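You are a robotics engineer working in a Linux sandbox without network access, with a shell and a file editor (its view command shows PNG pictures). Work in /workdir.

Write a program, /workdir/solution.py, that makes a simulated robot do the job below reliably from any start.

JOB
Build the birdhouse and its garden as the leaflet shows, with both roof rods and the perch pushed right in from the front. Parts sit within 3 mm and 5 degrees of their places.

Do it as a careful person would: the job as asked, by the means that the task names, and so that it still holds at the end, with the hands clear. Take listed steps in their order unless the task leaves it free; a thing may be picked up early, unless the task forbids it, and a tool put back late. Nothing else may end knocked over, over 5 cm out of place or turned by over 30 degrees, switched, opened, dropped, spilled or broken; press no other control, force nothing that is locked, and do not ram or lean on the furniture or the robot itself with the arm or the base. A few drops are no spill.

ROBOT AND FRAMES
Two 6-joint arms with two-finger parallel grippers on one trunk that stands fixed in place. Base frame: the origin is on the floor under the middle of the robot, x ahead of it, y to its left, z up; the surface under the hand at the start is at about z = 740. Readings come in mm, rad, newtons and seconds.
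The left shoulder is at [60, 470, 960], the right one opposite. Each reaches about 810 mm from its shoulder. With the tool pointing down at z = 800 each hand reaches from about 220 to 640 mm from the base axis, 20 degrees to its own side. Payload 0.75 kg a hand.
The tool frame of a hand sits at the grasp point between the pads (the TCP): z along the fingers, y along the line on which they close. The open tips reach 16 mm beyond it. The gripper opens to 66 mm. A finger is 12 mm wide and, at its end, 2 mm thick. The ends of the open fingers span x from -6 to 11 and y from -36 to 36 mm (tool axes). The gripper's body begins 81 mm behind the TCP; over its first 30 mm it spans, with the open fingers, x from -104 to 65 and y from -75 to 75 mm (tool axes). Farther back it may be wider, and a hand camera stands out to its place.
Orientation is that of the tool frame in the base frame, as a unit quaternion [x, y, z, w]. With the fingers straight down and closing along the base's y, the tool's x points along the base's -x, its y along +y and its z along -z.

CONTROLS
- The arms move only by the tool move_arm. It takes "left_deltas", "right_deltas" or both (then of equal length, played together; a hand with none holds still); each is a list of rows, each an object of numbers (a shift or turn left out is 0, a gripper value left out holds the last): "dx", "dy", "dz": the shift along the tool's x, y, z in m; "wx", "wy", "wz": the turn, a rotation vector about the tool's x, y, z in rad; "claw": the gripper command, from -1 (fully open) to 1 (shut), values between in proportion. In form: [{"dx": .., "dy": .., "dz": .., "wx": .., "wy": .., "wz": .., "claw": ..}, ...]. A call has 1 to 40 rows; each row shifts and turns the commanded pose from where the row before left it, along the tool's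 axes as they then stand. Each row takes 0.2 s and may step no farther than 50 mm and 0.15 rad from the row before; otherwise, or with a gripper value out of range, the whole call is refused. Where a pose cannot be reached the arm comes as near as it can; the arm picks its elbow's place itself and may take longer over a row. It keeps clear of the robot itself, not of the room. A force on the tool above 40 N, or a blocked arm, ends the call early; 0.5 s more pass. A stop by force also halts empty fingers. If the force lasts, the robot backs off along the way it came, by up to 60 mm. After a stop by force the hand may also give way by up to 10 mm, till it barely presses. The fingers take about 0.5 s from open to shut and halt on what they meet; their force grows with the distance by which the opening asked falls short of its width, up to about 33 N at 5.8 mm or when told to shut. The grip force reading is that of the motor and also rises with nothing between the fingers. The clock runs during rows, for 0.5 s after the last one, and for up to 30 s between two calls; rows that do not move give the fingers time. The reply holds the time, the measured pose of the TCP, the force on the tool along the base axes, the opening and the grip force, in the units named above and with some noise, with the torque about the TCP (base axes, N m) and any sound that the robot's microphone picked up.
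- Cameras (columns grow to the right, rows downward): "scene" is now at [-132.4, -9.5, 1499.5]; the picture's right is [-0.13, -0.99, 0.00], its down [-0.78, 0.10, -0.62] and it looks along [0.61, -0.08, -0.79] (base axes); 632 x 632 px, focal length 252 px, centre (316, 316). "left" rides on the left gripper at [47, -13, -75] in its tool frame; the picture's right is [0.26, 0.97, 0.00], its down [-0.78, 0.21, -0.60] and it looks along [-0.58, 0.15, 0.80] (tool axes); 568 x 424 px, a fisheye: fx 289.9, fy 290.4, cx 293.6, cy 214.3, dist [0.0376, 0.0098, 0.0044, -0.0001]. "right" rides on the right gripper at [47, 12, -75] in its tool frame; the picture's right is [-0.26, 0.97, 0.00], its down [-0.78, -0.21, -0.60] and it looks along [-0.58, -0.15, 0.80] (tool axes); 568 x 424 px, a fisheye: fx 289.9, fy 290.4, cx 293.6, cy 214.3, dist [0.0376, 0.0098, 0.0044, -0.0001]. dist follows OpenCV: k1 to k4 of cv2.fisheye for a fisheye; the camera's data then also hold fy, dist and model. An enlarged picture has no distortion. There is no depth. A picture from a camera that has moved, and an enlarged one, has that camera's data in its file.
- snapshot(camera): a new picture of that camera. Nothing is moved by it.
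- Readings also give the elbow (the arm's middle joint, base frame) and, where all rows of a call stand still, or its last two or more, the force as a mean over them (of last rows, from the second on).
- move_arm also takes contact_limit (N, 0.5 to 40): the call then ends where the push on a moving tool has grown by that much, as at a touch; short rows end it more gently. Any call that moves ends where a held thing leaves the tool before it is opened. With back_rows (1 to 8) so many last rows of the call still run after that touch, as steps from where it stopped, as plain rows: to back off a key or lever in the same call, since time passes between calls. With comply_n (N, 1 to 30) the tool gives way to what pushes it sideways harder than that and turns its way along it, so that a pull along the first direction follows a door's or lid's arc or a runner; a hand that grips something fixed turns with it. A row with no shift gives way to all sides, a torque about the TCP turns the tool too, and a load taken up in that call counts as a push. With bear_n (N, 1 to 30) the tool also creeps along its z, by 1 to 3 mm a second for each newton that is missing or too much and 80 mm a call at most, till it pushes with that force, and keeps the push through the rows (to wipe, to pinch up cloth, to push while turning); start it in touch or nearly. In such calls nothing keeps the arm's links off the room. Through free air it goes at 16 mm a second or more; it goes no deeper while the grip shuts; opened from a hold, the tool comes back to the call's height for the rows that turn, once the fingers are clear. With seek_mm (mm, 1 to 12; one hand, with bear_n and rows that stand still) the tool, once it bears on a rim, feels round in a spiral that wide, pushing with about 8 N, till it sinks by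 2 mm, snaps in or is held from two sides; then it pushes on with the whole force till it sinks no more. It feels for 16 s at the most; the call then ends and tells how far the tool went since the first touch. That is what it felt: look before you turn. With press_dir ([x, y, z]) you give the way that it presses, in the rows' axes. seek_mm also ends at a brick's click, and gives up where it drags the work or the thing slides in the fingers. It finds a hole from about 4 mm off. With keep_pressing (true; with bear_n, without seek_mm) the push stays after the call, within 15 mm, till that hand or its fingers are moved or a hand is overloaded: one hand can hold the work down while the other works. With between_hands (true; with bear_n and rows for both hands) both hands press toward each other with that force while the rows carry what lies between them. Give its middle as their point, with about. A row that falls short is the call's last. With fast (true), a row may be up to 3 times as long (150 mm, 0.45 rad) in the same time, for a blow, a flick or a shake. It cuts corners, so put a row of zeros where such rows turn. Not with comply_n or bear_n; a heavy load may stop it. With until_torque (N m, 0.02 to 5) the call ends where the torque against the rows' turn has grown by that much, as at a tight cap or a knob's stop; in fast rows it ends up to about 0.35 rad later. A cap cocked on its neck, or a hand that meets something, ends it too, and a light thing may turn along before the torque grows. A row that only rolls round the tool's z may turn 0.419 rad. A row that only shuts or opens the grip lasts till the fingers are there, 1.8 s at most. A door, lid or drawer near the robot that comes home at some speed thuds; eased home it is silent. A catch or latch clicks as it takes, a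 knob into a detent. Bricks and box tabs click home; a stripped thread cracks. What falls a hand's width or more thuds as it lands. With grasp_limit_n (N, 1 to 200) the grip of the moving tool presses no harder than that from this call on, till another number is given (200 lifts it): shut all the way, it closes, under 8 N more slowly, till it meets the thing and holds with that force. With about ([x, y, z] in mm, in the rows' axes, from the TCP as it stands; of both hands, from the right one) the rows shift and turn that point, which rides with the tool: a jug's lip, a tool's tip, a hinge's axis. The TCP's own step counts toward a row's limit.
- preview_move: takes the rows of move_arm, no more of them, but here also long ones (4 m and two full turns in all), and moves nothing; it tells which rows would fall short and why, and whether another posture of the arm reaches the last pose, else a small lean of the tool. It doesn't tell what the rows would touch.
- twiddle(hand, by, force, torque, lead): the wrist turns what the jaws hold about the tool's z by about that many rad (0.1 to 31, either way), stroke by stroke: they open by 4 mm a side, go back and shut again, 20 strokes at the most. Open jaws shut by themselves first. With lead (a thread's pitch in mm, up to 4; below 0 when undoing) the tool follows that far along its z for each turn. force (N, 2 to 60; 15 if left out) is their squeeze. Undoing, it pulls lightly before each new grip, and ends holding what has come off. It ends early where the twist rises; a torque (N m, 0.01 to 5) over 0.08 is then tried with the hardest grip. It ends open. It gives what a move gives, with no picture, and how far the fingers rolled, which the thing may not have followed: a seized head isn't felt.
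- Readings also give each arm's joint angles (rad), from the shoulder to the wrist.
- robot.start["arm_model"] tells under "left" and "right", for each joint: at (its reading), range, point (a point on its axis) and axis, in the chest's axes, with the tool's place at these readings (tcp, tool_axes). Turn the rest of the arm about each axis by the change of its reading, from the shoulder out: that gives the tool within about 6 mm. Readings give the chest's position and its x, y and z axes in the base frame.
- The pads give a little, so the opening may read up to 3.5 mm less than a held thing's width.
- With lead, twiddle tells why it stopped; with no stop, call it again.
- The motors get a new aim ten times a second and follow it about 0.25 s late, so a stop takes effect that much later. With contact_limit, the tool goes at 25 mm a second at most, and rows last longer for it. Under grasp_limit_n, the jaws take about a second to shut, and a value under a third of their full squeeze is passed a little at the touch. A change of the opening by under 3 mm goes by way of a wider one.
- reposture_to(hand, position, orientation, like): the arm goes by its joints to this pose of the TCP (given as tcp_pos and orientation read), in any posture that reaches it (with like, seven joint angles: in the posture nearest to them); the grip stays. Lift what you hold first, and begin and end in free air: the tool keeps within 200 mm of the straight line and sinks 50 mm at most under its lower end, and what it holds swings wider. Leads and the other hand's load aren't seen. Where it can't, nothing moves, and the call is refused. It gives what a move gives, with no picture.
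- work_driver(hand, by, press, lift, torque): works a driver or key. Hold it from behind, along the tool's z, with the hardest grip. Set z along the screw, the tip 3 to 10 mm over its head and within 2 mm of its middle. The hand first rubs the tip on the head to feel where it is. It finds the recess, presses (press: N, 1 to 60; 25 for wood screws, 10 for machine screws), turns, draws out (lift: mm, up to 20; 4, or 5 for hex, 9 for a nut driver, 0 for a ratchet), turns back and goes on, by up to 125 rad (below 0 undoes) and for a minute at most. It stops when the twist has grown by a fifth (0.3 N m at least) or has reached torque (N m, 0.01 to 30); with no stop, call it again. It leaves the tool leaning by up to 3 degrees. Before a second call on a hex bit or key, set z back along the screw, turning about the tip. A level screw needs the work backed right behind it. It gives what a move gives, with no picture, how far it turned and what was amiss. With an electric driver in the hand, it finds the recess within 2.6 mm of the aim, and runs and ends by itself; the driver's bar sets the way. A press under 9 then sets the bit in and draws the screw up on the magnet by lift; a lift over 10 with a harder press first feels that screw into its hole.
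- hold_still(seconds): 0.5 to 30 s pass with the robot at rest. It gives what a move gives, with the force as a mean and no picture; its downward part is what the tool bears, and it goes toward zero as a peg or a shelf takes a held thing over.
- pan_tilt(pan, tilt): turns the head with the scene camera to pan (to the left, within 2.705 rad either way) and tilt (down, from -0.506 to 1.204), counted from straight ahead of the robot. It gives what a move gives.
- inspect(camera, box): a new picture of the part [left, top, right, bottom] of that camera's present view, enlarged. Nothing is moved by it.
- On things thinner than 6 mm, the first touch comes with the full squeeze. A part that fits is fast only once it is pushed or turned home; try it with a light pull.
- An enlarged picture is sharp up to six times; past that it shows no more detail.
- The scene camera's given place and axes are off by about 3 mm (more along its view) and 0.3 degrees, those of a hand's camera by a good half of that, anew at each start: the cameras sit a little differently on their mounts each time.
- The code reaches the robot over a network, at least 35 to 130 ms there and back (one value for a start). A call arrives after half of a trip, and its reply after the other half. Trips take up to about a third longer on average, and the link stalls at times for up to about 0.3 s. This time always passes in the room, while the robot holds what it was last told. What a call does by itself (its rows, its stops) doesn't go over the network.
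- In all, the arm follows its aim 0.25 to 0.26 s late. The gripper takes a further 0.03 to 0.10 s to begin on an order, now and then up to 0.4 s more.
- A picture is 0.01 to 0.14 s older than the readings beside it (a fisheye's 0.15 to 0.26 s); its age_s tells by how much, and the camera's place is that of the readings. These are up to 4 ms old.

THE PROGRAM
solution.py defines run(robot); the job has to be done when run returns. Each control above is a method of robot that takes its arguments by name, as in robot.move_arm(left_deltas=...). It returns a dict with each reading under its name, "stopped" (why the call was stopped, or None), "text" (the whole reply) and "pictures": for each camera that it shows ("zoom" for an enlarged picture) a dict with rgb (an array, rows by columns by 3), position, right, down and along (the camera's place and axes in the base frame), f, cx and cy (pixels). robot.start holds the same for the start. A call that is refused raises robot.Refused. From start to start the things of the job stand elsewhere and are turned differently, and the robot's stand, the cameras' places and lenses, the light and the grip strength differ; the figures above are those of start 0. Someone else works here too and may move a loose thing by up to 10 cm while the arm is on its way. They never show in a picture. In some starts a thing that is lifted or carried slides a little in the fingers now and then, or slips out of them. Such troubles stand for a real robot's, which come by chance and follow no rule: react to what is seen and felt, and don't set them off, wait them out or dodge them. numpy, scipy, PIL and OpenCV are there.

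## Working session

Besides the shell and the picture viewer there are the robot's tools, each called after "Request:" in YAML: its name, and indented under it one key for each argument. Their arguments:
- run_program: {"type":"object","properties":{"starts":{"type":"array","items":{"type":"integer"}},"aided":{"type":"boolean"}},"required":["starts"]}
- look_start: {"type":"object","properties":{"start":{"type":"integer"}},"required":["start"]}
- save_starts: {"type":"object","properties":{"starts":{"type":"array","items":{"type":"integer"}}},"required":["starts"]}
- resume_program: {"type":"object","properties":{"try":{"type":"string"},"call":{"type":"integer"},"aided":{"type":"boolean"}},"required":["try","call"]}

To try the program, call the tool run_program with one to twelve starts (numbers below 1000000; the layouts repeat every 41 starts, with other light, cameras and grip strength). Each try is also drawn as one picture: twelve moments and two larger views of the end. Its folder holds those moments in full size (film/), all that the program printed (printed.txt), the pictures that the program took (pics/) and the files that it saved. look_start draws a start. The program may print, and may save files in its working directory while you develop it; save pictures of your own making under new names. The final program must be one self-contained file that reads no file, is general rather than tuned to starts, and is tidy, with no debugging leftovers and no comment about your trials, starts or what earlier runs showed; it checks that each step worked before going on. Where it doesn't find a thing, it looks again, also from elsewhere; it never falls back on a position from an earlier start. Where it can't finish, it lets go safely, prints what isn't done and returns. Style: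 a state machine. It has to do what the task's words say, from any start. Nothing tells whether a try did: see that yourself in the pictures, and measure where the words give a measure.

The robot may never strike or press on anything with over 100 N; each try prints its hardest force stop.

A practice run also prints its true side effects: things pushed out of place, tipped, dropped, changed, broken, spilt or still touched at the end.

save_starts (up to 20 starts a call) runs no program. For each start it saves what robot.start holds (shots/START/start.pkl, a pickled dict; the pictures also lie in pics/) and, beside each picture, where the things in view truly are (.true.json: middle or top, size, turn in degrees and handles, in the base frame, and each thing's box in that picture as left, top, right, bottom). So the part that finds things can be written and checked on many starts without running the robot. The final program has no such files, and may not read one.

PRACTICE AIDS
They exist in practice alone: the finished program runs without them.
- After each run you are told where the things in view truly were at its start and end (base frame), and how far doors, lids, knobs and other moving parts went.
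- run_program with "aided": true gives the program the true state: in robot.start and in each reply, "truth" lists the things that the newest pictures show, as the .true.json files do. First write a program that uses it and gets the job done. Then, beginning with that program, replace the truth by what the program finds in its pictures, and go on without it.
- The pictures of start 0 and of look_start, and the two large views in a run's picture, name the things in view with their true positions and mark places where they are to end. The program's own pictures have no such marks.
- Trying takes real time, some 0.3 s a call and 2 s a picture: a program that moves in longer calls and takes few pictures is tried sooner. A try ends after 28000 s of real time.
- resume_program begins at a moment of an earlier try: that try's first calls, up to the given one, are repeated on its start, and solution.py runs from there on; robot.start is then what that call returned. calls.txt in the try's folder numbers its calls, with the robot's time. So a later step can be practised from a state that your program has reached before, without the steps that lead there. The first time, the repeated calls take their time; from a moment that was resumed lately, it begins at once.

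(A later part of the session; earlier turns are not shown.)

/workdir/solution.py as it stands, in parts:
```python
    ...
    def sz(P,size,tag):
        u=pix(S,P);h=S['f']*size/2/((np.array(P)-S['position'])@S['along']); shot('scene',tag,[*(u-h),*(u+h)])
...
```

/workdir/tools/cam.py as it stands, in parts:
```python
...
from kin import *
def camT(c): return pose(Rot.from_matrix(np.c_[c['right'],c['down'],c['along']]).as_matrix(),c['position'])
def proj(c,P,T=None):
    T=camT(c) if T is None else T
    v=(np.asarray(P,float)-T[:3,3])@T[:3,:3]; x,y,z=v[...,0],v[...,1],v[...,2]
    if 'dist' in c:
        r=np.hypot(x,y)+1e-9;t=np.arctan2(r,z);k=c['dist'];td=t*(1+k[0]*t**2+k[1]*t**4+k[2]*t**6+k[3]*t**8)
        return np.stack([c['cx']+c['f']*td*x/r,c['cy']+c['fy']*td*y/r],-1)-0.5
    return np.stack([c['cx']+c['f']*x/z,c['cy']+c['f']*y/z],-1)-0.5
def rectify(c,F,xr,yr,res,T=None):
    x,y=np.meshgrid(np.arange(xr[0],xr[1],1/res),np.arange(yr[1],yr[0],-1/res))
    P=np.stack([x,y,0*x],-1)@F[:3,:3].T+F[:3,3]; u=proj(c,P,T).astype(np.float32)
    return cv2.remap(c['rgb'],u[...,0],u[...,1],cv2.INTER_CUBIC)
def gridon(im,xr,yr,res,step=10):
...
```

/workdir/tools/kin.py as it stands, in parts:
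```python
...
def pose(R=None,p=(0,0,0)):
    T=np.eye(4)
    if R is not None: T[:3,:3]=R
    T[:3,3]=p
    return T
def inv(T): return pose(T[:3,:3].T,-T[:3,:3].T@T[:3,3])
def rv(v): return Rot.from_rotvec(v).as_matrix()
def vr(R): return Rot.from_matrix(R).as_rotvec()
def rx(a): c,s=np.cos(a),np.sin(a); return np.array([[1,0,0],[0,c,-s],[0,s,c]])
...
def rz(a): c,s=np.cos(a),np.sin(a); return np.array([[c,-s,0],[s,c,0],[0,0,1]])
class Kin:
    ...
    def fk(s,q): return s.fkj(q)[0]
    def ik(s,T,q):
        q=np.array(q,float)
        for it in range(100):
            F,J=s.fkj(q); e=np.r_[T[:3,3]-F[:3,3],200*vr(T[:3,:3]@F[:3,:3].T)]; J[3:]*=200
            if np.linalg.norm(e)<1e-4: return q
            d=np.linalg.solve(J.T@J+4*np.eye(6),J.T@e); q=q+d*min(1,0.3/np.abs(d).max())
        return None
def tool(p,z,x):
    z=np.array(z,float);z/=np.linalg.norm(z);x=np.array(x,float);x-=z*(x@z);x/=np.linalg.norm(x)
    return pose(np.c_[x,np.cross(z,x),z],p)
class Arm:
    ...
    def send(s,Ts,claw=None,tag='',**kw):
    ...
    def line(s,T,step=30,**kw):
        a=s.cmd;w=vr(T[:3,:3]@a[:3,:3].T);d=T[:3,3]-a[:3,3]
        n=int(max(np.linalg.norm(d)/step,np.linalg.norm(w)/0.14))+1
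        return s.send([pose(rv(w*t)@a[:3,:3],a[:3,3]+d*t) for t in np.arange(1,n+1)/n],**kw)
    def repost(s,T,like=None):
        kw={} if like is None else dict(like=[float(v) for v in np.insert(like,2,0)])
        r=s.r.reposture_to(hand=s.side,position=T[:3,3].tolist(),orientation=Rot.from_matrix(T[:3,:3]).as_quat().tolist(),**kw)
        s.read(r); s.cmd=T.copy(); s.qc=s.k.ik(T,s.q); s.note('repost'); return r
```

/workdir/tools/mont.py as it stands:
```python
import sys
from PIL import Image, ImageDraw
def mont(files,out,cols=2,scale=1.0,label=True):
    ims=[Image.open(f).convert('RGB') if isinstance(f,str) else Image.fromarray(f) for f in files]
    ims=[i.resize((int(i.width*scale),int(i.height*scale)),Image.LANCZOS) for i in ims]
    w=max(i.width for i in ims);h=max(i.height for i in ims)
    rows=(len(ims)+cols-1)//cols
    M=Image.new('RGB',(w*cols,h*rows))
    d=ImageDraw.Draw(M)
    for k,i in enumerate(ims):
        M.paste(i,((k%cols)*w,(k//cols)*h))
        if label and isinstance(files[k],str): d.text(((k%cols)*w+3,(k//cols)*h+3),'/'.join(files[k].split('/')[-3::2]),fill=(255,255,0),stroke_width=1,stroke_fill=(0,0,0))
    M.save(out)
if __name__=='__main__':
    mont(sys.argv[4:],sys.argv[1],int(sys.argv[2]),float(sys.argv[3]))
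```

```bash
cd /workdir; cat > exp/cal1.py <<'EOF'
import sys; sys.path.insert(0,'/workdir/tools')
from cam import *; import pickle
from scipy import ndimage as ni
from scipy.optimize import least_squares
np.set_printoptions(precision=2,suppress=True,linewidth=200)
SL=[(x,y,22.3,6.3) for x in(-28,28) for y in(77,-17)]+[(x,30,6.3,44.3) for x in(-52,52)]+[(x,-93,30.3,6.3) for x in(-48,48)]+[(x,-58,7.3,7.3) for x in(-60,60)]
def blobs(c):
    im=c['rgb'].astype(float); g=(im[...,1]-0.5*(im[...,0]+im[...,2]))/(im.sum(2)+30); m=(g>0.06)&(im[...,1]>90)&(im[...,0]>im[...,2]*0.8)
    lab,n=ni.label(m); sz=np.bincount(lab.ravel()); sz[0]=0; m=sz[lab]>1500
    fill=ni.binary_fill_holes(m); lab,n=ni.label(fill&~m); B=[]
    for k in range(1,n+1):
        vv,uu=np.nonzero(lab==k)
        if len(uu)>15: B.append((uu.mean(),vv.mean()))
    return np.array(B)
def cent(c,F,T):
    out=[]
    for x,y,w,h in SL:
        P=np.array([[x+a*w/2,y+b*h/2,0] for a,b in((-1,-1),(1,-1),(1,1),(-1,1))])@F[:3,:3].T+F[:3,3]
        m=cv2.moments(proj(c,P,T).astype(np.float32)); out.append((m['m10']/m['m00'],m['m01']/m['m00']))
    return np.array(out)
def D(p): return pose(rv(p[3:]),p[:3])
def solve(c,F):
    B=blobs(c);T0=camT(c);U=cent(c,F,T0);best=None
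    if len(B)<5: return None
    for b in B:
        for u in U:
            if np.linalg.norm(b-u)>c['f']*0.25: continue
            d=np.linalg.norm(B[:,None]-(U+b-u)[None],axis=2); s=np.minimum(d.min(1),40).sum()
            if best is None or s<best[0]: best=(s,d.argmin(1))
    f=lambda p:(cent(c,F,T0@D(p))[best[1]]-B).ravel()
    r=least_squares(f,np.zeros(6),x_scale=[1,1,1,.01,.01,.01],loss='soft_l1',diff_step=None,jac=lambda p:np.array([(f(p+e)-f(p-e))/2/e.sum() for e in np.diag([.1,.1,.1,1e-3,1e-3,1e-3])]).T)
    return T0@D(r.x),np.sqrt(np.mean(r.fun**2)),len(B)
if __name__=='__main__':
  res=[]
  for st,(x,y,a) in ((6,(457,7,-91)),(13,(455,62,-99))):
    S=pickle.load(open(f'/workdir/runs/005_start{st}/shots.pkl','rb')); F=pose(rz(np.radians(a)),[x,y,758])
    st0=pickle.load(open(f'/workdir/shots/{st}/start.pkl','rb'))
    for s in S:
        if not s['tag'].startswith('cal'): continue
        r=solve(s['pic'],F)
        if r is None: continue
        Tt,q=s[s['cam']]; X=inv(Tt)@camT(s['pic']); true=r[0]@inv(X); K=Kin(st0['arm_model'][s['cam']],np.array([0,0,960.]))
        E=inv(Tt)@true
        res.append((st,s['cam'],s['tag'],q,Tt,true,r[1]))
        if s['tag']=='calz': print(st,s['cam'][0],'%.2f'%r[1],r[2],'q',q,'base',true[:3,3]-Tt[:3,3],'tool',E[:3,3],np.degrees(vr(E[:3,:3])),'dq',np.degrees(K.ik(true,q)-q))
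  pickle.dump(res,open('/workdir/exp/cal1.pkl','wb'))
EOF
python3 exp/cal1.py
```

```text
6 l 0.05 7 q [0.9  0.74 1.03 0.   1.4  0.89] base [ 3.65 13.93  0.49] tool [-3.58 13.95 -0.28] [-2.97  2.64  2.31] dq [-1.25  1.37 -2.46 -0.    5.07 -3.56]
6 l 0.06 8 q [ 0.9   0.75  1.03 -0.    1.39 -0.67] base [ 5.65 12.75  0.36] tool [12.74  5.68 -0.24] [2.73 3.21 2.29] dq [-1.31  2.18 -3.95 -0.06  5.98 -3.59]
6 l 0.05 7 q [ 0.87  0.71  1.33 -0.03  0.87  0.1 ] base [ 4.94 13.93 -2.95] tool [ 6.92 13.3   1.5 ] [-0.1   4.19  2.26] dq [-1.47  1.34 -2.53  0.57  5.34 -4.08]
6 l 0.09 10 q [ 0.88  0.57  1.21 -0.03  1.14  0.1 ] base [ 4.38 13.15 -3.82] tool [ 6.97 12.34  2.41] [-0.09  4.1   2.33] dq [-1.39  1.55 -2.46  0.48  4.98 -3.9 ]
6 l 0.09 7 q [ 0.89  0.49  1.77 -0.34  0.23  2.64] base [ 5.58 12.91 -8.43] tool [-16.    -0.57   3.53] [-2.58 -3.12  2.28] dq [-1.36  0.76 -1.31  5.14  4.25 -8.38]
6 l 47.79 11 q [ 0.9   0.49  1.93 -2.68  0.22  0.14] base [ 65.88 -31.51 -40.43] tool [ 20.24 -15.97  79.39] [  7.24 -35.51  -6.69] dq [ -9.09  24.08 -52.78  -9.76 -65.65  12.48]
6 l 0.05 6 q [ 1.1   0.62  1.54 -0.97  0.86  0.14] base [13.4  16.54  1.15] tool [16.59 10.23  8.65] [-0.02  3.93  2.61] dq [-1.59  0.57 -1.16  0.63  3.15 -4.53]
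6 l 0.06 7 q [ 0.9   0.74  1.03 -0.01  1.39  0.9 ] base [ 3.76 14.06  0.38] tool [-3.68 14.09 -0.15] [-2.94  2.61  2.33] dq [-1.27  1.31 -2.35  0.02  4.96 -3.6 ]
6 r 0.05 8 q [0.91 0.8  0.93 0.   1.44 0.91] base [-1.2   0.73  1.36] tool [ 1.22  0.71 -1.36] [-2.29  1.49 -0.35] dq [-0.79 -0.92  1.48  2.61 -1.4  -1.53]
6 r 0.04 8 q [ 0.91  0.8   0.93 -0.    1.44 -0.65] base [-1.92  2.68  1.29] tool [-2.65  1.95 -1.31] [-1.23 -2.42 -0.32] dq [-0.56 -0.9   1.45  2.48 -1.69 -1.25]
6 r 0.05 6 q [ 0.88  0.75  1.26 -0.03  0.9   0.11] base [0.42 0.41 2.22] tool [-1.08 -0.01 -2.03] [-1.7  -0.73  0.9 ] dq [-0.63 -0.6   0.83  2.27 -1.12 -1.14]
6 r 0.05 9 q [ 0.89  0.61  1.14 -0.03  1.17  0.11] base [-0.81  1.13  1.95] tool [-0.65  1.37 -1.85] [-2.09 -0.7   0.31] dq [-0.63 -0.66  0.91  2.34 -1.16 -1.23]
6 r 0.04 7 q [ 0.91  0.52  1.71 -0.32  0.26  2.63] base [ 1.11 -4.8   1.36] tool [-4.06  1.58 -2.66] [-0.14  0.64  1.59] dq [-0.67 -0.72  1.25  1.69 -1.3  -0.53]
6 r 0.04 8 q [ 0.93  0.51  1.88 -2.54  0.21  0.02] base [ 0.39 -7.66 -1.84] tool [-1.12  7.22 -2.96] [-0.98 -0.2   1.47] dq [-0.37 -0.52  1.03  2.13  0.06 -0.77]
6 r 0.07 7 q [ 1.11  0.66  1.47 -0.95  0.89  0.11] base [-2.06 -3.43 -3.26] tool [3.37 3.8  0.92] [-1.85  0.13  0.72] dq [-0.43 -0.36  0.42  2.31 -0.39 -1.02]
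6 r 0.08 8 q [ 0.92  0.79  0.94 -0.    1.43  0.91] base [-0.95  0.72  1.34] tool [ 0.96  0.7  -1.34] [-2.2   1.46 -0.3 ] dq [-0.79 -0.83  1.32  2.54 -1.29 -1.5 ]
13 l 0.05 7 q [0.83 0.58 1.33 0.   1.26 0.83] base [-3.52 -1.94  3.51] tool [ 3.57 -1.9  -3.49] [ 1.61  0.42 -2.86] dq [-0.1  -1.06  1.13  1.45 -1.01  2.31]
13 l 0.05 9 q [ 0.83  0.58  1.32 -0.    1.26 -0.73] base [-2.83  0.55  3.13] tool [ 0.61 -2.87 -3.08] [ 0.68 -1.82 -2.87] dq [-0.49 -1.29  1.63  1.79 -1.26  1.81]
13 l 0.04 7 q [ 0.79  0.58  1.56 -0.01  0.76  0.01] base [-2.84  0.71  3.23] tool [ 1.67 -1.49 -3.74] [ 1.02 -0.91 -3.48] dq [-0.24 -1.16  1.59  1.55 -1.37  2.11]
13 l 0.06 9 q [ 0.81  0.41  1.46 -0.01  1.04  0.02] base [-3.55  0.88  3.41] tool [ 2.27 -1.88 -4.03] [ 1.3  -0.94 -3.22] dq [-0.31 -1.36  1.66  1.56 -1.29  2.12]
13 l 0.03 7 q [ 0.81  0.38  1.95 -0.13  0.14  2.37] base [0.6  0.8  4.78] tool [ 0.93 -2.88 -3.83] [ 0.41  0.1  -3.84] dq [-0.05 -0.68  0.16 -0.95  0.17  4.73]
13 l 44.78 11 q [ 0.81  0.38  2.11 -3.06  0.28  0.46] base [ 62.96 -28.92 -28.88] tool [ 25.12 -13.09  69.51] [  5.62 -36.2   -8.64] dq [ -8.97  19.91 -46.32  18.4  -64.7  -14.99]
13 l 0.05 6 q [ 1.04  0.49  1.78 -1.07  0.77  0.24] base [-3.91  3.84 -0.04] tool [ 3.85 -2.86 -2.65] [ 0.97 -0.18 -3.6 ] dq [-0.14 -0.95  1.16  1.07 -0.63  2.86]
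13 l 0.03 7 q [ 0.83  0.58  1.33 -0.    1.26  0.82] base [-3.91 -1.77  3.28] tool [ 3.93 -1.76 -3.27] [ 1.69  0.39 -2.83] dq [-0.1  -1.16  1.36  1.49 -1.2   2.26]
13 r 0.03 6 q [ 0.95  0.88  0.96 -0.05  1.05  0.18] base [ 2.72 -4.72  0.88] tool [ 1.16 -5.26 -1.19] [-3.29  0.73  5.78] dq [-1.72 -0.56  0.88  4.39 -0.26  1.92]
13 r 0.10 9 q [ 0.96  0.82  0.77 -0.05  1.33  0.18] base [ 1.09 -3.69  0.93] tool [ 1.59 -3.39 -1.29] [-3.82  0.88  4.66] dq [-1.71 -0.68  1.04  4.43 -0.27  1.92]
13 r 0.13 6 q [ 0.99  0.65  1.49 -0.38  0.37  2.73] base [  7.34 -12.84  -1.48] tool [-13.76   5.52  -1.07] [1.09 0.1  7.43] dq [-1.96 -0.81  1.51  5.32 -0.87  0.98]
13 r 0.13 8 q [ 1.    0.62  1.68  1.22 -0.18  2.58] base [ 10.75 -14.71  -1.97] tool [ 6.08 17.26 -1.  ] [-1.3   0.11  7.51] dq [-1.73 -0.55  1.16 -0.73  0.26  7.26]
13 r 0.10 6 q [ 1.16  0.82  1.16 -0.87  1.01  0.01] base [  3.67 -12.2   -7.46] tool [12.08  2.72  8.03] [-3.44  1.07  5.6 ] dq [-1.63 -0.67  1.15  3.87 -0.47  2.62]
```

```bash
cd /workdir
cat > exp/cal2.py <<'EOF'
import sys; sys.path.insert(0,'/workdir/tools')
from cam import *; import pickle
from scipy.optimize import least_squares
np.set_printoptions(precision=2,suppress=True,linewidth=200)
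R=pickle.load(open('/workdir/exp/cal1.pkl','rb'))
def D(p): return pose(rv(np.radians(p[3:])),p[:3])
for st in (6,13):
  st0=pickle.load(open(f'/workdir/shots/{st}/start.pkl','rb'))
  for side in ('left','right'):
    K=Kin(st0['arm_model'][side],np.array([0,0,960.]))
    r=[x for x in R if x[0]==st and x[1]==side and x[2]=='calz' and x[6]<1]
    def f(p):
        W=pose(None,[455,0,758])@D(np.r_[p[12:14],0,0,0,p[14]])@pose(None,[-455,0,-758])
        o=[]
        for x in r:
            E=inv(W@K.fk(x[3]+np.radians(p[:6]))@D(p[6:12]))@x[5]; o+=[*E[:3,3],*np.degrees(vr(E[:3,:3]))*3]
        return np.r_[o,p[6:12]/[4,4,4,.5,.5,.5],p[12:]]
    s=least_squares(f,np.zeros(15)); print(st,side,s.x); print(s.fun[:-9].reshape(-1,6)/[1,1,1,3,3,3])
EOF
python3 exp/cal2.py
```

```text
6 left [-1.04  1.21 -1.38  0.26  4.06 -2.38  0.5   1.95 -3.51 -0.07  0.14  0.    1.3  -1.44 -1.15]
[[-0.46 -0.46 -0.43 -0.09 -0.18 -0.15]
 [-0.14  0.09 -0.63  0.14  0.23 -0.17]
 [-0.66 -0.   -0.51  0.05  0.17 -0.06]
 [-0.12 -0.83  1.04  0.03  0.07 -0.05]
 [ 0.75  0.97 -0.57 -0.51  0.06  0.1 ]
 [ 1.24  0.73  1.34  0.4  -0.09  0.44]
 [-0.58 -0.37 -0.45 -0.05 -0.2  -0.13]]
6 right [-0.68 -0.65  0.69  2.58 -0.86 -1.68 -1.25 -0.59  1.21  0.13  0.01 -0.   -0.88 -0.99 -0.32]
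[[-0.   -0.35  0.19 -0.16 -0.   -0.03]
 [ 0.21  0.07  0.33  0.14 -0.18 -0.  ]
 [ 0.14 -0.04  0.08  0.01 -0.1  -0.01]
 [ 0.09  0.01 -0.   -0.01 -0.11 -0.01]
 [-0.27 -0.15 -0.11 -0.06  0.08 -0.  ]
 [ 0.3  -0.06 -0.09  0.11  0.28  0.01]
 [-0.31  0.8  -0.51  0.11  0.07  0.05]
 [-0.23 -0.31  0.2  -0.09 -0.03 -0.02]]
13 left [-0.34 -0.62  0.53  1.53 -0.6   1.93  1.69 -0.49 -0.6   0.04 -0.24 -0.   -0.36  0.4   0.15]
[[-0.25  0.   -0.09  0.09  0.02  0.03]
 [ 0.28 -0.14  0.25  0.   -0.09  0.03]
 [ 0.35 -0.03  0.18  0.04 -0.01  0.04]
 [ 0.33  0.57 -0.39  0.04 -0.06 -0.03]
 [-0.   -0.27  0.39 -0.13 -0.07  0.  ]
 [-0.74 -0.33 -0.5  -0.18  0.08 -0.15]
 [ 0.14  0.16  0.14  0.17  0.01  0.07]]
13 right [-1.63 -0.68  0.84  4.25  0.    2.64 -1.3  -0.02  1.31  0.06  0.04 -0.   -0.4  -0.57  0.56]
[[ 0.1  -0.21  0.22 -0.05 -0.17 -0.02]
 [ 0.22  0.08 -0.06 -0.11 -0.12 -0.04]
 [-0.42  0.09 -0.19 -0.08  0.11 -0.  ]
 [-0.11 -0.25  0.09  0.12  0.12  0.06]
 [ 0.12  0.28  0.02  0.15  0.07  0.01]]
```

```bash
cd /workdir; cat > solution.py <<'EOF'
import sys; sys.path.insert(0,'/workdir/tools')
from cam import *
import pickle
CAL={'left':[-1.04,1.21,-1.38,0.26,4.06,-2.38,1.3,-1.44,-1.15],'right':[-0.68,-0.65,0.69,2.58,-0.86,-1.68,-0.88,-0.99,-0.32]}
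def run(robot):
    L=Arm(robot,'left');R=Arm(robot,'right'); out=[]
    def W(A):
        c=CAL[A.side]; return pose(None,[455,0,758])@pose(rz(np.radians(c[8])),[c[6],c[7],0])@pose(None,[-455,0,-758])
    def true(A): return W(A)@A.k.fk(A.q+np.radians(CAL[A.side][:6]))
    def read(A,T): return A.k.fk(A.k.ik(inv(W(A))@T,A.q)-np.radians(CAL[A.side][:6]))
    def go(A,T,n=2,**kw):
        Tr=read(A,T); q=A.k.ik(Tr,A.q); A.line(A.k.fk(q-[0,.015,.008,0,0,0]),step=15,**kw)
        for i in range(n): A.line(A.k.fk(A.qc+(q-A.q)))
    def shot(cam,tag,box=None):
        r=robot.snapshot(camera=cam) if box is None else robot.inspect(camera=cam,box=[float(b) for b in box])
        p=list(r['pictures'].values())[0]
        out.append(dict(tag=tag,cam=cam,pic=p,box=box,left=(L.T,L.q,true(L)),right=(R.T,R.q,true(R)),truth=r.get('truth'),gap=(L.last['left_finger_gap'],R.last['right_finger_gap']))); pickle.dump(out,open('shots.pkl','wb')); return p
    S=robot.start['pictures']['scene']
    def sz(P,size,tag):
        u=proj(S,P);h=S['f']*size/2/((np.array(P)-S['position'])@S['along']); shot('scene',tag,[*(u-h),*(u+h)])
    home=lambda A:tool([300,400*(1 if A is L else -1),1080],[0,0,-1],[-1,0,0])
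    for A in(L,R): A.repost(home(A),A.q); A.qh=A.q
    sz([660,60,790],130,'leaf');sz([660,-90,790],130,'leaf')
    def show(A,tag,d,size):
        sg=1 if A is L else -1
        c=S['position']+430*S['along']; z=sg*S['right']; y=S['along']; x=np.cross(y,z)
        if x[2]>0: x=-x
        T=tool(c-z*d,z,x)
        go(A,tool([300,300*sg,1150],[0.5,-0.5*sg,-0.7],[-0.5,0,-0.5]),0); go(A,T,1); sz(c,size,tag); return T
    for A,tag,p,yaw,d,size in [(L,'egable',(500+15,357+3,865),-1,50,190),(L,'wall',(497,252,835),-1,40,140),(L,'fence',(299,135,782),5,12,100),(L,'tulip',(324,384,787),0,20,100),
                        (R,'ridge',(525,-133,790),3,20,160),(R,'roof',(528,-186,820),3,35,160),(R,'perch',(388,-187,771),99,0,100),(R,'rod',(299,-194,771),99,0,180)]:
        a=np.radians(yaw);x=[-np.cos(a),-np.sin(a),0];p=np.array(p,float)
        go(A,tool(p+[0,0,110],[0,0,-1],x),0,claw=0.0 if tag!='tulip' else -0.6); go(A,tool(p+[0,0,45],[0,0,-1],x)); go(A,tool(p,[0,0,-1],x),3)
        A.send([A.cmd]*4,claw=1); print(tag,A.last[A.side+'_finger_gap'],A.last[A.side+'_finger_force'])
        r=A.line(pose(None,[0,0,35])@A.cmd,step=3); print(r['stopped'],r[A.side+'_wrist_force'])
        go(A,tool(p+[0,0,190],[0,0,-1],x),0); shot(A.side,tag+'_hand')
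        T=show(A,tag,d,size)
        go(A,T@pose(rz(1.35 if A is L else -1.35)),1); sz((T@[0,0,d,1])[:3],size,tag+'_edge')
        go(A,home(A),0); go(A,tool([330,(640 if A is L else -480),900 if 'gable' in tag else 850],[0,0,-1],[-1,0,0]),0); A.send([A.cmd]*4,claw=-1); go(A,home(A),0)
    T=show(L,'grip',-60,330)
    for a in (np.pi/2,): go(L,T@pose(rz(a)),1); sz((T@[0,0,-60,1])[:3],330,'grip')
    L.send([L.cmd]*4,claw=1); sz((T@[0,0,-30,1])[:3],160,'grip')
    go(L,T,1); sz((T@[0,0,-30,1])[:3],160,'grip')
EOF
```

```text
(no output)
```

Request:
run_program:
  starts: [6]
  aided: true

```text
start 6: the program crashed; ended at 211 s after 106 calls; force stops 0; side effects: bird front on the floor; bird side on the floor; bird fence on the floor; bird tulip yellow on the floor; bird ridge is still touched; picture: runs/006_start6/film.png
truly, at the start (base frame, mm): birdhouse floor middle [457.0, 7.0, 749.0], turned -91.0 degrees; plain gable middle [501.0, 414.0, 818.0], turned -1.0 degrees; entrance gable middle [500.0, 357.0, 818.0], turned -1.0 degrees; side wall middle [498.0, 306.0, 796.0], turned -1.0 degrees; roof panel middle [528.0, -186.0, 787.0], turned 178.0 degrees; side wall middle [497.0, 252.0, 796.0], turned -1.0 degrees; roof panel middle [531.0, -240.0, 787.0], turned 178.0 degrees; ridge board middle [525.0, -133.0, 771.0], turned 3.0 degrees; picket fence middle [294.0, 184.0, 770.0], turned 5.0 degrees; wooden tulip middle [485.0, 151.0, 767.0], turned -179.0 degrees; picket fence middle [299.0, 135.0, 770.0], turned 5.0 degrees; wooden tulip middle [324.0, 384.0, 767.0], turned 61.0 degrees; roof rod middle [344.0, -187.0, 765.0], turned 9.0 degrees; roof rod middle [299.0, -194.0, 765.0], turned 9.0 degrees; perch middle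 [388.0, -181.0, 765.0], turned 9.0 degrees; garden holder middle [292.0, 209.0, 747.0], turned -85.0 degrees
truly, at the end (base frame, mm): birdhouse floor middle [457.0, 7.0, 749.0], turned -91.0 degrees; plain gable middle [501.0, 414.0, 818.0], turned -1.0 degrees; side wall middle [498.0, 306.0, 796.0], turned -1.0 degrees; roof panel middle [526.0, -189.0, 787.0], turned 166.0 degrees; roof panel middle [530.0, -243.0, 787.0], turned 166.0 degrees; ridge board middle [521.0, -135.0, 789.0], turned 4.0 degrees; picket fence middle [292.0, 196.0, 770.0], turned 5.0 degrees; wooden tulip middle [485.0, 151.0, 767.0], turned -179.0 degrees; wooden tulip middle [348.0, 620.0, 10.0], turned 66.0 degrees; roof rod middle [344.0, -187.0, 765.0], turned 9.0 degrees; roof rod middle [299.0, -194.0, 765.0], turned 9.0 degrees; perch middle [388.0, -181.0, 765.0], turned 9.0 degrees; roof holder middle [526.0, -189.0, 749.0], turned -86.0 degrees; rod rest middle [344.0, -191.0, 754.0], turned 9.0 degrees; leaflet middle [731.0, -48.0, 873.0], turned -91.0 degrees; garden holder middle [290.0, 221.0, 747.0], turned -85.0 degrees
egable 11.1 31.6
None [1.0, -0.6, -6.9]
wall 5.1 32.1
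None [0.8, -0.7, -7.4]
fence 5.4 32.2
None [0.3, 0.0, -8.0]
tulip 19.3 32.1
None [-0.4, 0.4, -8.3]
ridge 4.9 31.9
None [5.4, 3.5, -5.8]
Traceback (most recent call last):
  File "solution.py", line 36, in run
    go(A,tool(p+[0,0,190],[0,0,-1],x),0); shot(A.side,tag+'_hand')
    ~~^^^^^^^^^^^^^^^^^^^^^^^^^^^^^^^^^^
  File "solution.py", line 12, in go
    Tr=read(A,T); q=A.k.ik(Tr,A.q); A.line(A.k.fk(q-[0,.015,.008,0,0,0]),step=15,**kw)
  File "solution.py", line 10, in read
    def read(A,T): return A.k.fk(A.k.ik(inv(W(A))@T,A.q)-np.radians(CAL[A.side][:6]))
                                 ~~~~~~~~~~~~~~~~~~~~~~~^~~~~~~~~~~~~~~~~~~~~~~~~~~~
TypeError: unsupported operand type(s) for -: 'NoneType' and 'float'
```

```bash
cd /workdir; python3 - <<'EOF'
import sys; sys.path.insert(0,'tools')
from mont import mont; import pickle
S=pickle.load(open('runs/006_start6/shots.pkl','rb'))
print([(i,s['tag']) for i,s in enumerate(S)])
print([t for s in S for t in s['truth'] if t['name'] in('leaflet',)][:1],{t['name']:t['size'] for s in S for t in s['truth']})
mont([S[i]['pic']['rgb'] for i in (3,6,9,12)],'v/a.png',2,1)
mont([S[i]['pic']['rgb'] for i in (0,1,2,4,5,7,8,11)],'v/b.png',4,0.62)
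EOF
```

```text
[(0, 'leaf'), (1, 'leaf'), (2, 'egable_hand'), (3, 'egable'), (4, 'egable_edge'), (5, 'wall_hand'), (6, 'wall'), (7, 'wall_edge'), (8, 'fence_hand'), (9, 'fence'), (10, 'fence_edge'), (11, 'tulip_hand'), (12, 'tulip'), (13, 'tulip_edge')]
[] {'birdhouse floor': [170.0, 210.0, 18.0], 'plain gable': [110.0, 6.0, 143.0], 'entrance gable': [110.0, 12.0, 143.0], 'side wall': [87.0, 6.0, 100.0], 'roof panel': [84.0, 130.0, 6.0], 'ridge board': [130.0, 6.0, 52.0], 'picket fence': [60.0, 6.0, 47.0], 'wooden tulip': [22.0, 22.0, 54.0], 'roof rod': [14.0, 148.0, 14.0], 'perch': [13.0, 56.0, 13.0], 'garden holder': [200.0, 60.0, 15.0], 'wall holder': [210.0, 150.0, 15.0], 'rod rest': [130.0, 120.0, 28.0]}
```

View /workdir/v/a.png

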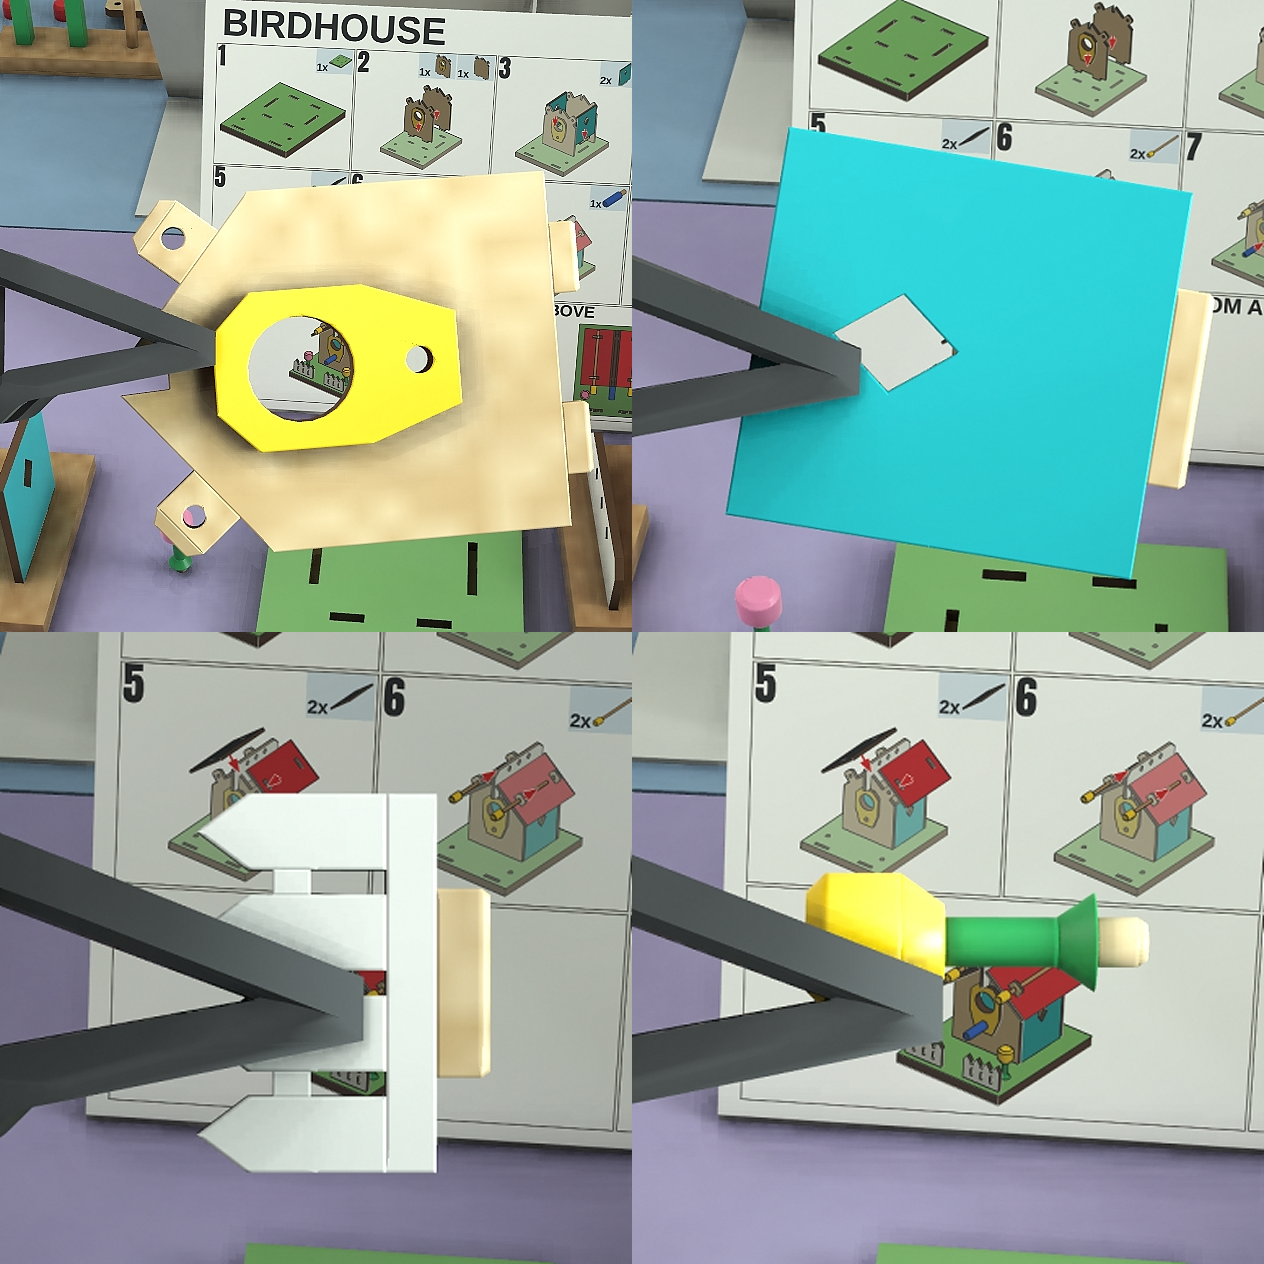

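View /workdir/v/b.png

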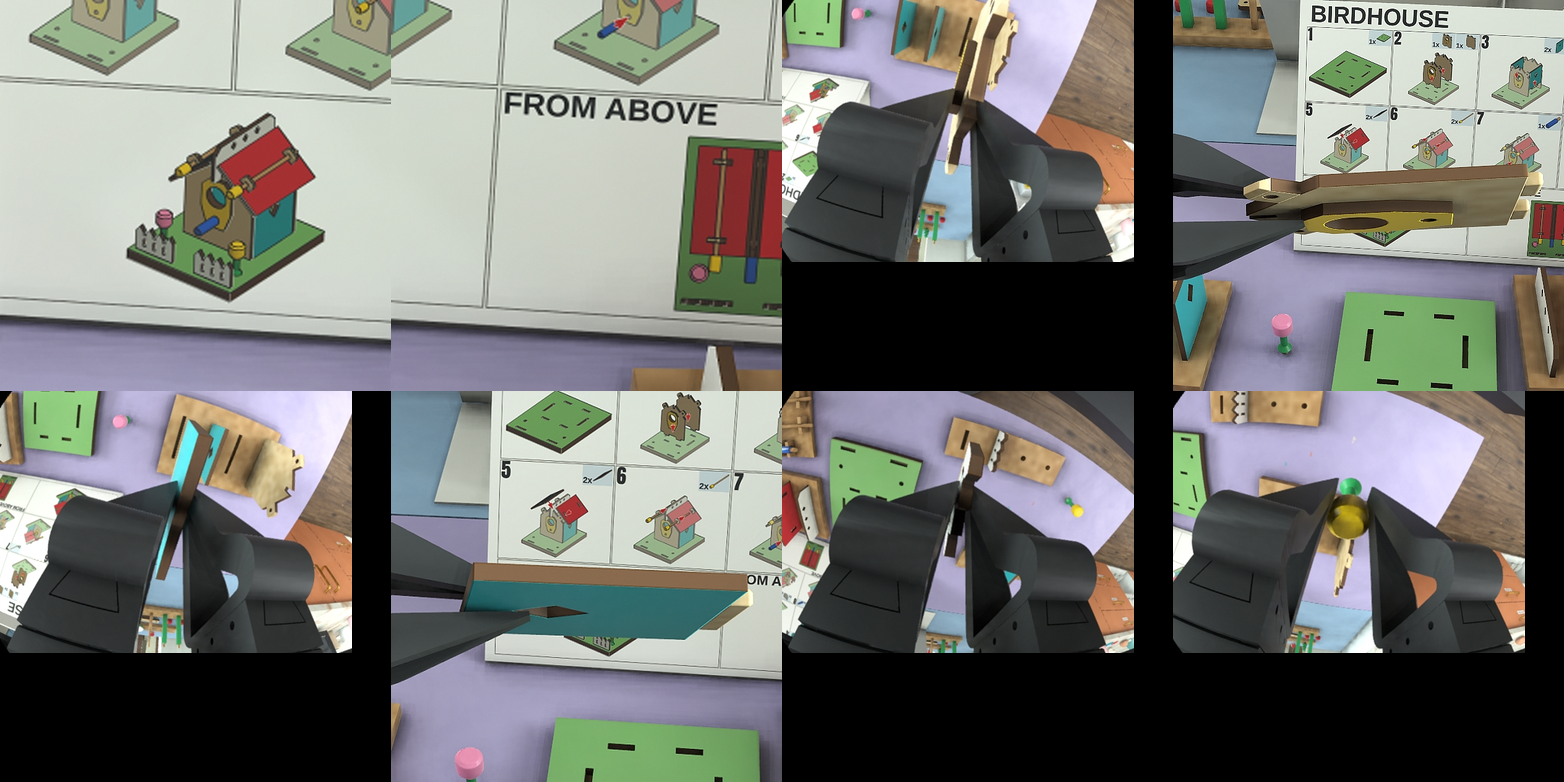

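```bash
cd /workdir; python3 - <<'EOF'
s=open('solution.py').read()
a=s.index("[(L,'egable'"); b=s.index("(R,'ridge'")
s=s[:a]+"["+s[b:]
s=s.replace("    sz([660,60,790],130,'leaf');sz([660,-90,790],130,'leaf')\n","")
s=s.replace("go(A,tool(p+[0,0,190],[0,0,-1],x),0)","go(A,tool(p+[-30,-20,120],[0,0,-1],x),0)")
s=s.replace("tool([330,(640 if A is L else -480),900 if 'gable' in tag else 850],[0,0,-1],[-1,0,0])","tool([400,-20,860],[0,0,-1],[-1,0,0])")
s=s.replace("(388,-187,771)","(386,-187,772)")
open('solution.py','w').write(s)
EOF
```

```text
(no output)
```

Request:
run_program:
  starts: [6]
  aided: true

```text
start 6: the program ran to its end; ended at 240 s after 106 calls; force stops 0; side effects: bird rod on the floor; bird rod on the floor; bird perch on the floor; picture: runs/007_start6/film.png
truly, at the start (base frame, mm): birdhouse floor middle [457.0, 7.0, 749.0], turned -91.0 degrees; plain gable middle [501.0, 414.0, 818.0], turned -1.0 degrees; entrance gable middle [500.0, 357.0, 818.0], turned -1.0 degrees; side wall middle [498.0, 306.0, 796.0], turned -1.0 degrees; roof panel middle [528.0, -186.0, 787.0], turned 178.0 degrees; side wall middle [497.0, 252.0, 796.0], turned -1.0 degrees; roof panel middle [531.0, -240.0, 787.0], turned 178.0 degrees; ridge board middle [525.0, -133.0, 771.0], turned 3.0 degrees; picket fence middle [294.0, 184.0, 770.0], turned 5.0 degrees; wooden tulip middle [485.0, 151.0, 767.0], turned -179.0 degrees; picket fence middle [299.0, 135.0, 770.0], turned 5.0 degrees; wooden tulip middle [324.0, 384.0, 767.0], turned 61.0 degrees; roof rod middle [344.0, -187.0, 765.0], turned 9.0 degrees; roof rod middle [299.0, -194.0, 765.0], turned 9.0 degrees; perch middle [388.0, -181.0, 765.0], turned 9.0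 degrees; garden holder middle [292.0, 209.0, 747.0], turned -85.0 degrees
truly, at the end (base frame, mm): birdhouse floor middle [457.0, 7.0, 749.0], turned -91.0 degrees; plain gable middle [501.0, 414.0, 818.0], turned -1.0 degrees; entrance gable middle [500.0, 357.0, 818.0], turned -1.0 degrees; side wall middle [498.0, 306.0, 796.0], turned -1.0 degrees; roof panel middle [426.0, -72.0, 761.0], turned 95.0 degrees; side wall middle [497.0, 252.0, 796.0], turned -1.0 degrees; roof panel middle [528.0, -244.0, 787.0], turned 172.0 degrees; ridge board middle [403.0, 9.0, 761.0], turned 0.0 degrees; picket fence middle [294.0, 184.0, 770.0], turned 5.0 degrees; wooden tulip middle [485.0, 151.0, 767.0], turned -179.0 degrees; picket fence middle [299.0, 135.0, 770.0], turned 5.0 degrees; wooden tulip middle [324.0, 384.0, 767.0], turned 61.0 degrees; roof rod middle [157.0, -231.0, 5.0], turned 112.0 degrees; roof rod middle [295.0, -117.0, 5.0], turned 137.0 degrees; perch middle [-298.0, -186.0, 7.0], turned 71.0 degrees
ridge 5.0 32.3
None [0.1, 0.7, -6.9]
roof 5.0 31.4
None [0.7, 0.7, -6.3]
perch 29.6 31.5
None [0.7, 0.7, -8.5]
rod 0.0 24.5
None [0.0, -0.6, -7.3]
```

```bash
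cd /workdir; python3 - <<'EOF'
import sys; sys.path.insert(0,'tools')
from mont import mont; import pickle
S=pickle.load(open('runs/007_start6/shots.pkl','rb'))
print([(i,s['tag']) for i,s in enumerate(S)])
print([t for s in S for t in s['truth'] if t['name'] in('leaflet','roof holder')][:2])
mont([S[i]['pic']['rgb'] for i in (1,4,7,10,12,13)],'v/a.png',3,0.8)
EOF
```

```text
[(0, 'ridge_hand'), (1, 'ridge'), (2, 'ridge_edge'), (3, 'roof_hand'), (4, 'roof'), (5, 'roof_edge'), (6, 'perch_hand'), (7, 'perch'), (8, 'perch_edge'), (9, 'rod_hand'), (10, 'rod'), (11, 'rod_edge'), (12, 'grip'), (13, 'grip'), (14, 'grip'), (15, 'grip')]
[{'name': 'roof holder', 'centre': [526.0, -190.0, 749.0], 'size': [160.0, 160.0, 19.0], 'yaw': -86.0, 'tilt': 0, 'foot_top_z': [740.0, 759.0]}, {'name': 'roof holder', 'centre': [525.0, -190.0, 749.0], 'size': [160.0, 160.0, 19.0], 'yaw': -86.0, 'tilt': 0, 'foot_top_z': [740.0, 759.0]}]
```

View /workdir/v/a.png

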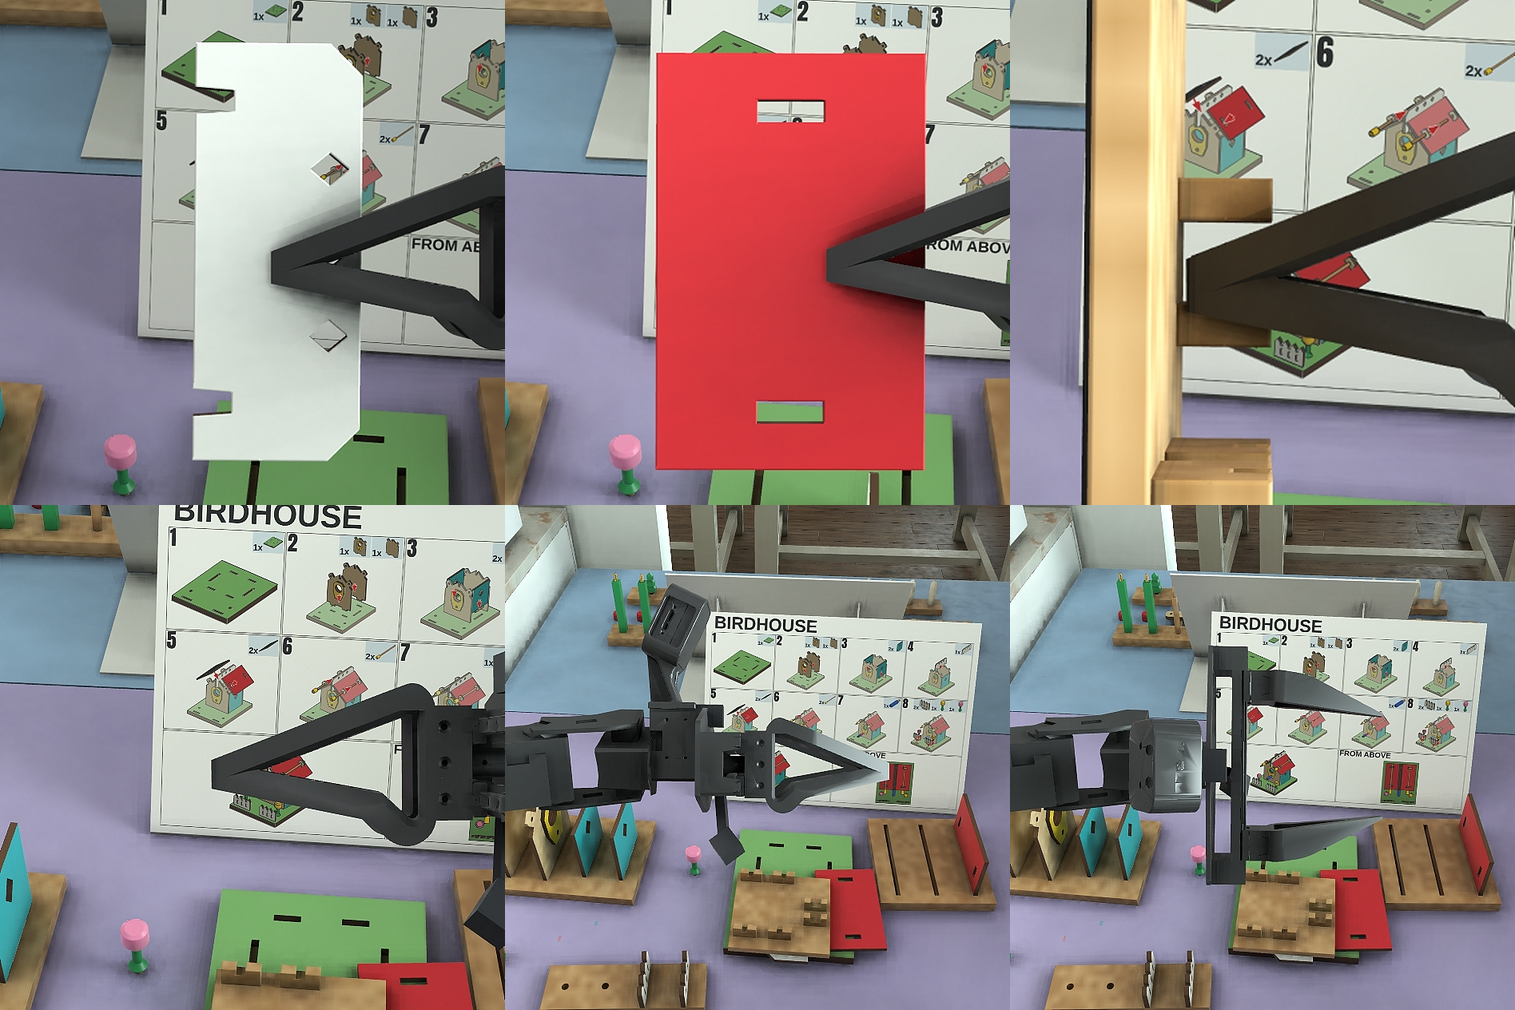

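```bash
cd /workdir; cat > exp/outline.py <<'EOF'
import sys; sys.path.insert(0,'/workdir/tools')
from cam import *; import pickle
from scipy import ndimage as ni
from scipy.optimize import least_squares
np.set_printoptions(precision=2,suppress=True,linewidth=220)
def line(im,a,b,w=3):
    a=np.array(a,float);b=np.array(b,float)
    for it in range(2):
        d=(b-a)/np.linalg.norm(b-a);n=np.array([-d[1],d[0]]);t=np.linspace(.12,.88,30);s=np.arange(-w,w+.01,.1)
        P=a+t[:,None,None]*(b-a)+s[None,:,None]*n
        V=np.stack([ni.map_coordinates(im[...,k].astype(float),[P[...,1],P[...,0]],order=3) for k in range(3)],-1)
        g=np.linalg.norm(np.gradient(V,axis=1),axis=2);o=s[ni.gaussian_filter1d(g,4,axis=1).argmax(1)]
        r=least_squares(lambda p:p[0]+p[1]*t-o,[np.median(o),0],loss='cauchy',f_scale=.15).x
        a,b=a+n*r[0],b+n*r.sum()
    return np.cross([*a,1],[*b,1])
def poly(im,V,w=3):
    Ls=[line(im,V[i],V[(i+1)%len(V)],w) for i in range(len(V))]
    X=np.array([np.cross(Ls[i-1],Ls[i]) for i in range(len(V))]); return X[:,:2]/X[:,2:]
def back(c,F,U):
    T=inv(F)@camT(c); d=np.c_[(np.array(U)+.5-[c['cx'],c['cy']])/c['f'],np.ones(len(U))]@T[:3,:3].T
    return (T[:3,3]-d*T[2,3]/d[:,2:])[:,:2]
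def frame(c,U,X):
    X=np.array(X,float);T=camT(c);best=None
    for flip in(0,np.pi):
      for a in range(4):
        mk=lambda p:T@pose(rv(p[3:])@rz(a*np.pi/2)@rx(flip),p[:3]+[0,0,430])
        r=least_squares(lambda p:np.r_[np.nan_to_num(back(c,mk(p),U)-X).ravel(),p[3:5]*.3],np.zeros(6),x_scale=[1,1,1,.01,.01,.01])
        if best is None or r.cost<best[0]: best=(r.cost,mk(r.x))
    return best[1]
if __name__=='__main__':
    S=pickle.load(open('runs/006_start6/shots.pkl','rb'));S2=pickle.load(open('runs/007_start6/shots.pkl','rb'))
    n=np.nan
    c=S[3]['pic'];im=c['rgb']
    U=poly(im,[(543,171),(571,525),(274,551),(247,192)]); 
    l1=line(im,(274,551),(240,517));l2=line(im,(195,470),(122,396));l3=line(im,(247,192),(218,231));l4=line(im,(184,283),(165,308))
    e1=np.cross(l2,line(im,(571,525),(274,551)));e2=np.cross(l3,line(im,(543,171),(247,192)));U[2]=e1[:2]/e1[2];U[3]=e2[:2]/e2[2]
    F=frame(c,U,[(55,0),(-55,0),(-55,n),(55,n)]); print('gable',back(c,F,U).tolist().__class__,back(c,F,U).ravel())
    print('ring',back(c,F,poly(im,[(250,293),(361,284),(456,310),(461,402),(373,442),(261,451),(219,415),(216,335)])).ravel())
    print('pts',back(c,F,[(122,396),(168,389),(301,368),(301,316),(301,421),(419,359),(419,345),(419,373),(173,238),(194,516)]).ravel())
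    a=gridon(rectify(c,F,(-60,60),(-12,140),6),(-60,60),(-12,140),6)
    c=S[6]['pic'];im=c['rgb'];U=poly(im,[(158,127),(560,193),(499,578),(94,513)]);F=frame(c,U,[(43.5,n),(43.5,0),(-43.5,0),(-43.5,n)]);print('wall',back(c,F,U).ravel(),back(c,F,[(273,293),(326,351),(257,391),(581,296),(551,487)]).ravel())
    c=S[9]['pic'];im=c['rgb'];U=[(436,162),(436,540),(249,540),(249,161)];F=frame(c,U,[(30,0),(-30,0),(-30,n),(30,n)]);b=gridon(rectify(c,F,(-35,35),(-12,42),8),(-35,35),(-12,42),8,5)
    c=S[12]['pic'];U=[(174,307),(516,310)];F=frame(c,U,[(0,54),(0,0)]);d=gridon(rectify(c,F,(-35,35),(-3,57),8),(-35,35),(-3,57),8,5)
    cv2.imwrite('v/a.png',np.hstack([a,np.vstack([b,d])])[...,::-1])
    c=S2[1]['pic'];im=c['rgb'];V=np.array([(196,43),(331,44),(363,76),(359,430),(328,460),(192,459),(193,414),(231,413),(231,391),(193,388),(195,112),(234,110),(234,89),(195,87)])/.8
    U=poly(im,V,2.5);F=frame(c,U[[0,5,1,4]],[(65,0),(-65,0),(65,n),(-65,n)]);print('ridge',back(c,F,U).ravel(),back(c,F,np.array([(311,169),(330,152),(349,169),(330,186)])/.8).ravel())
    c=S2[4]['pic'];im=c['rgb'];U=poly(im,(np.array([(657,54),(924,54),(924,469),(656,469)])-[505,0])/.8);F=frame(c,U,[(65,0),(65,84),(-65,84),(-65,0)]);print('roof',back(c,F,U).ravel())
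    for V in([(757,99),(825,99),(825,122),(757,122)],[(756,401),(824,401),(824,423),(756,423)]): print(back(c,F,poly(im,(np.array(V)-[505,0])/.8)).ravel())
EOF
python3 exp/outline.py
```

```text
gable <class 'list'> [ 55.    -0.   -55.     0.   -55.   -91.75  55.   -91.63]
ring [  24.16  -93.97   24.17  -59.38   14.01  -30.95  -14.43  -30.84  -24.58  -59.2   -24.66  -93.88  -11.92 -106.64   13.22 -104.66]
pts [  -4.37 -134.27   -3.35 -120.3    -0.15  -79.54   15.67  -78.33  -16.27  -80.78   -0.23  -43.18    4.05  -42.84   -4.51  -43.51   42.25 -115.35  -42.35 -115.37]
wall [ 43.5   91.03  43.5    0.   -43.5   -0.   -43.5   90.97] [ 11.17  59.52   0.37  45.86 -10.83  59.53  21.5   -8.07 -21.4   -8.23]
ridge [ 65.     0.    65.   -41.74  55.14 -51.86 -55.1  -52.01 -65.   -42.09 -65.    -0.   -51.21   0.04 -50.26 -12.13 -43.47 -12.26 -42.58  -0.31  43.01  -0.36  43.67 -12.35  50.28 -12.36  51.26  -0.11] [ 26.09 -35.99  31.4  -41.82  26.2  -47.78  20.87 -41.94]
roof [ 65.03   0.06  65.05  83.94 -65.05  83.93 -65.03   0.07]
[49.92 31.55 49.94 52.27 43.53 52.29 43.47 31.45]
[-43.64  31.32 -43.64  52.13 -49.78  52.19 -49.79  31.34]
```

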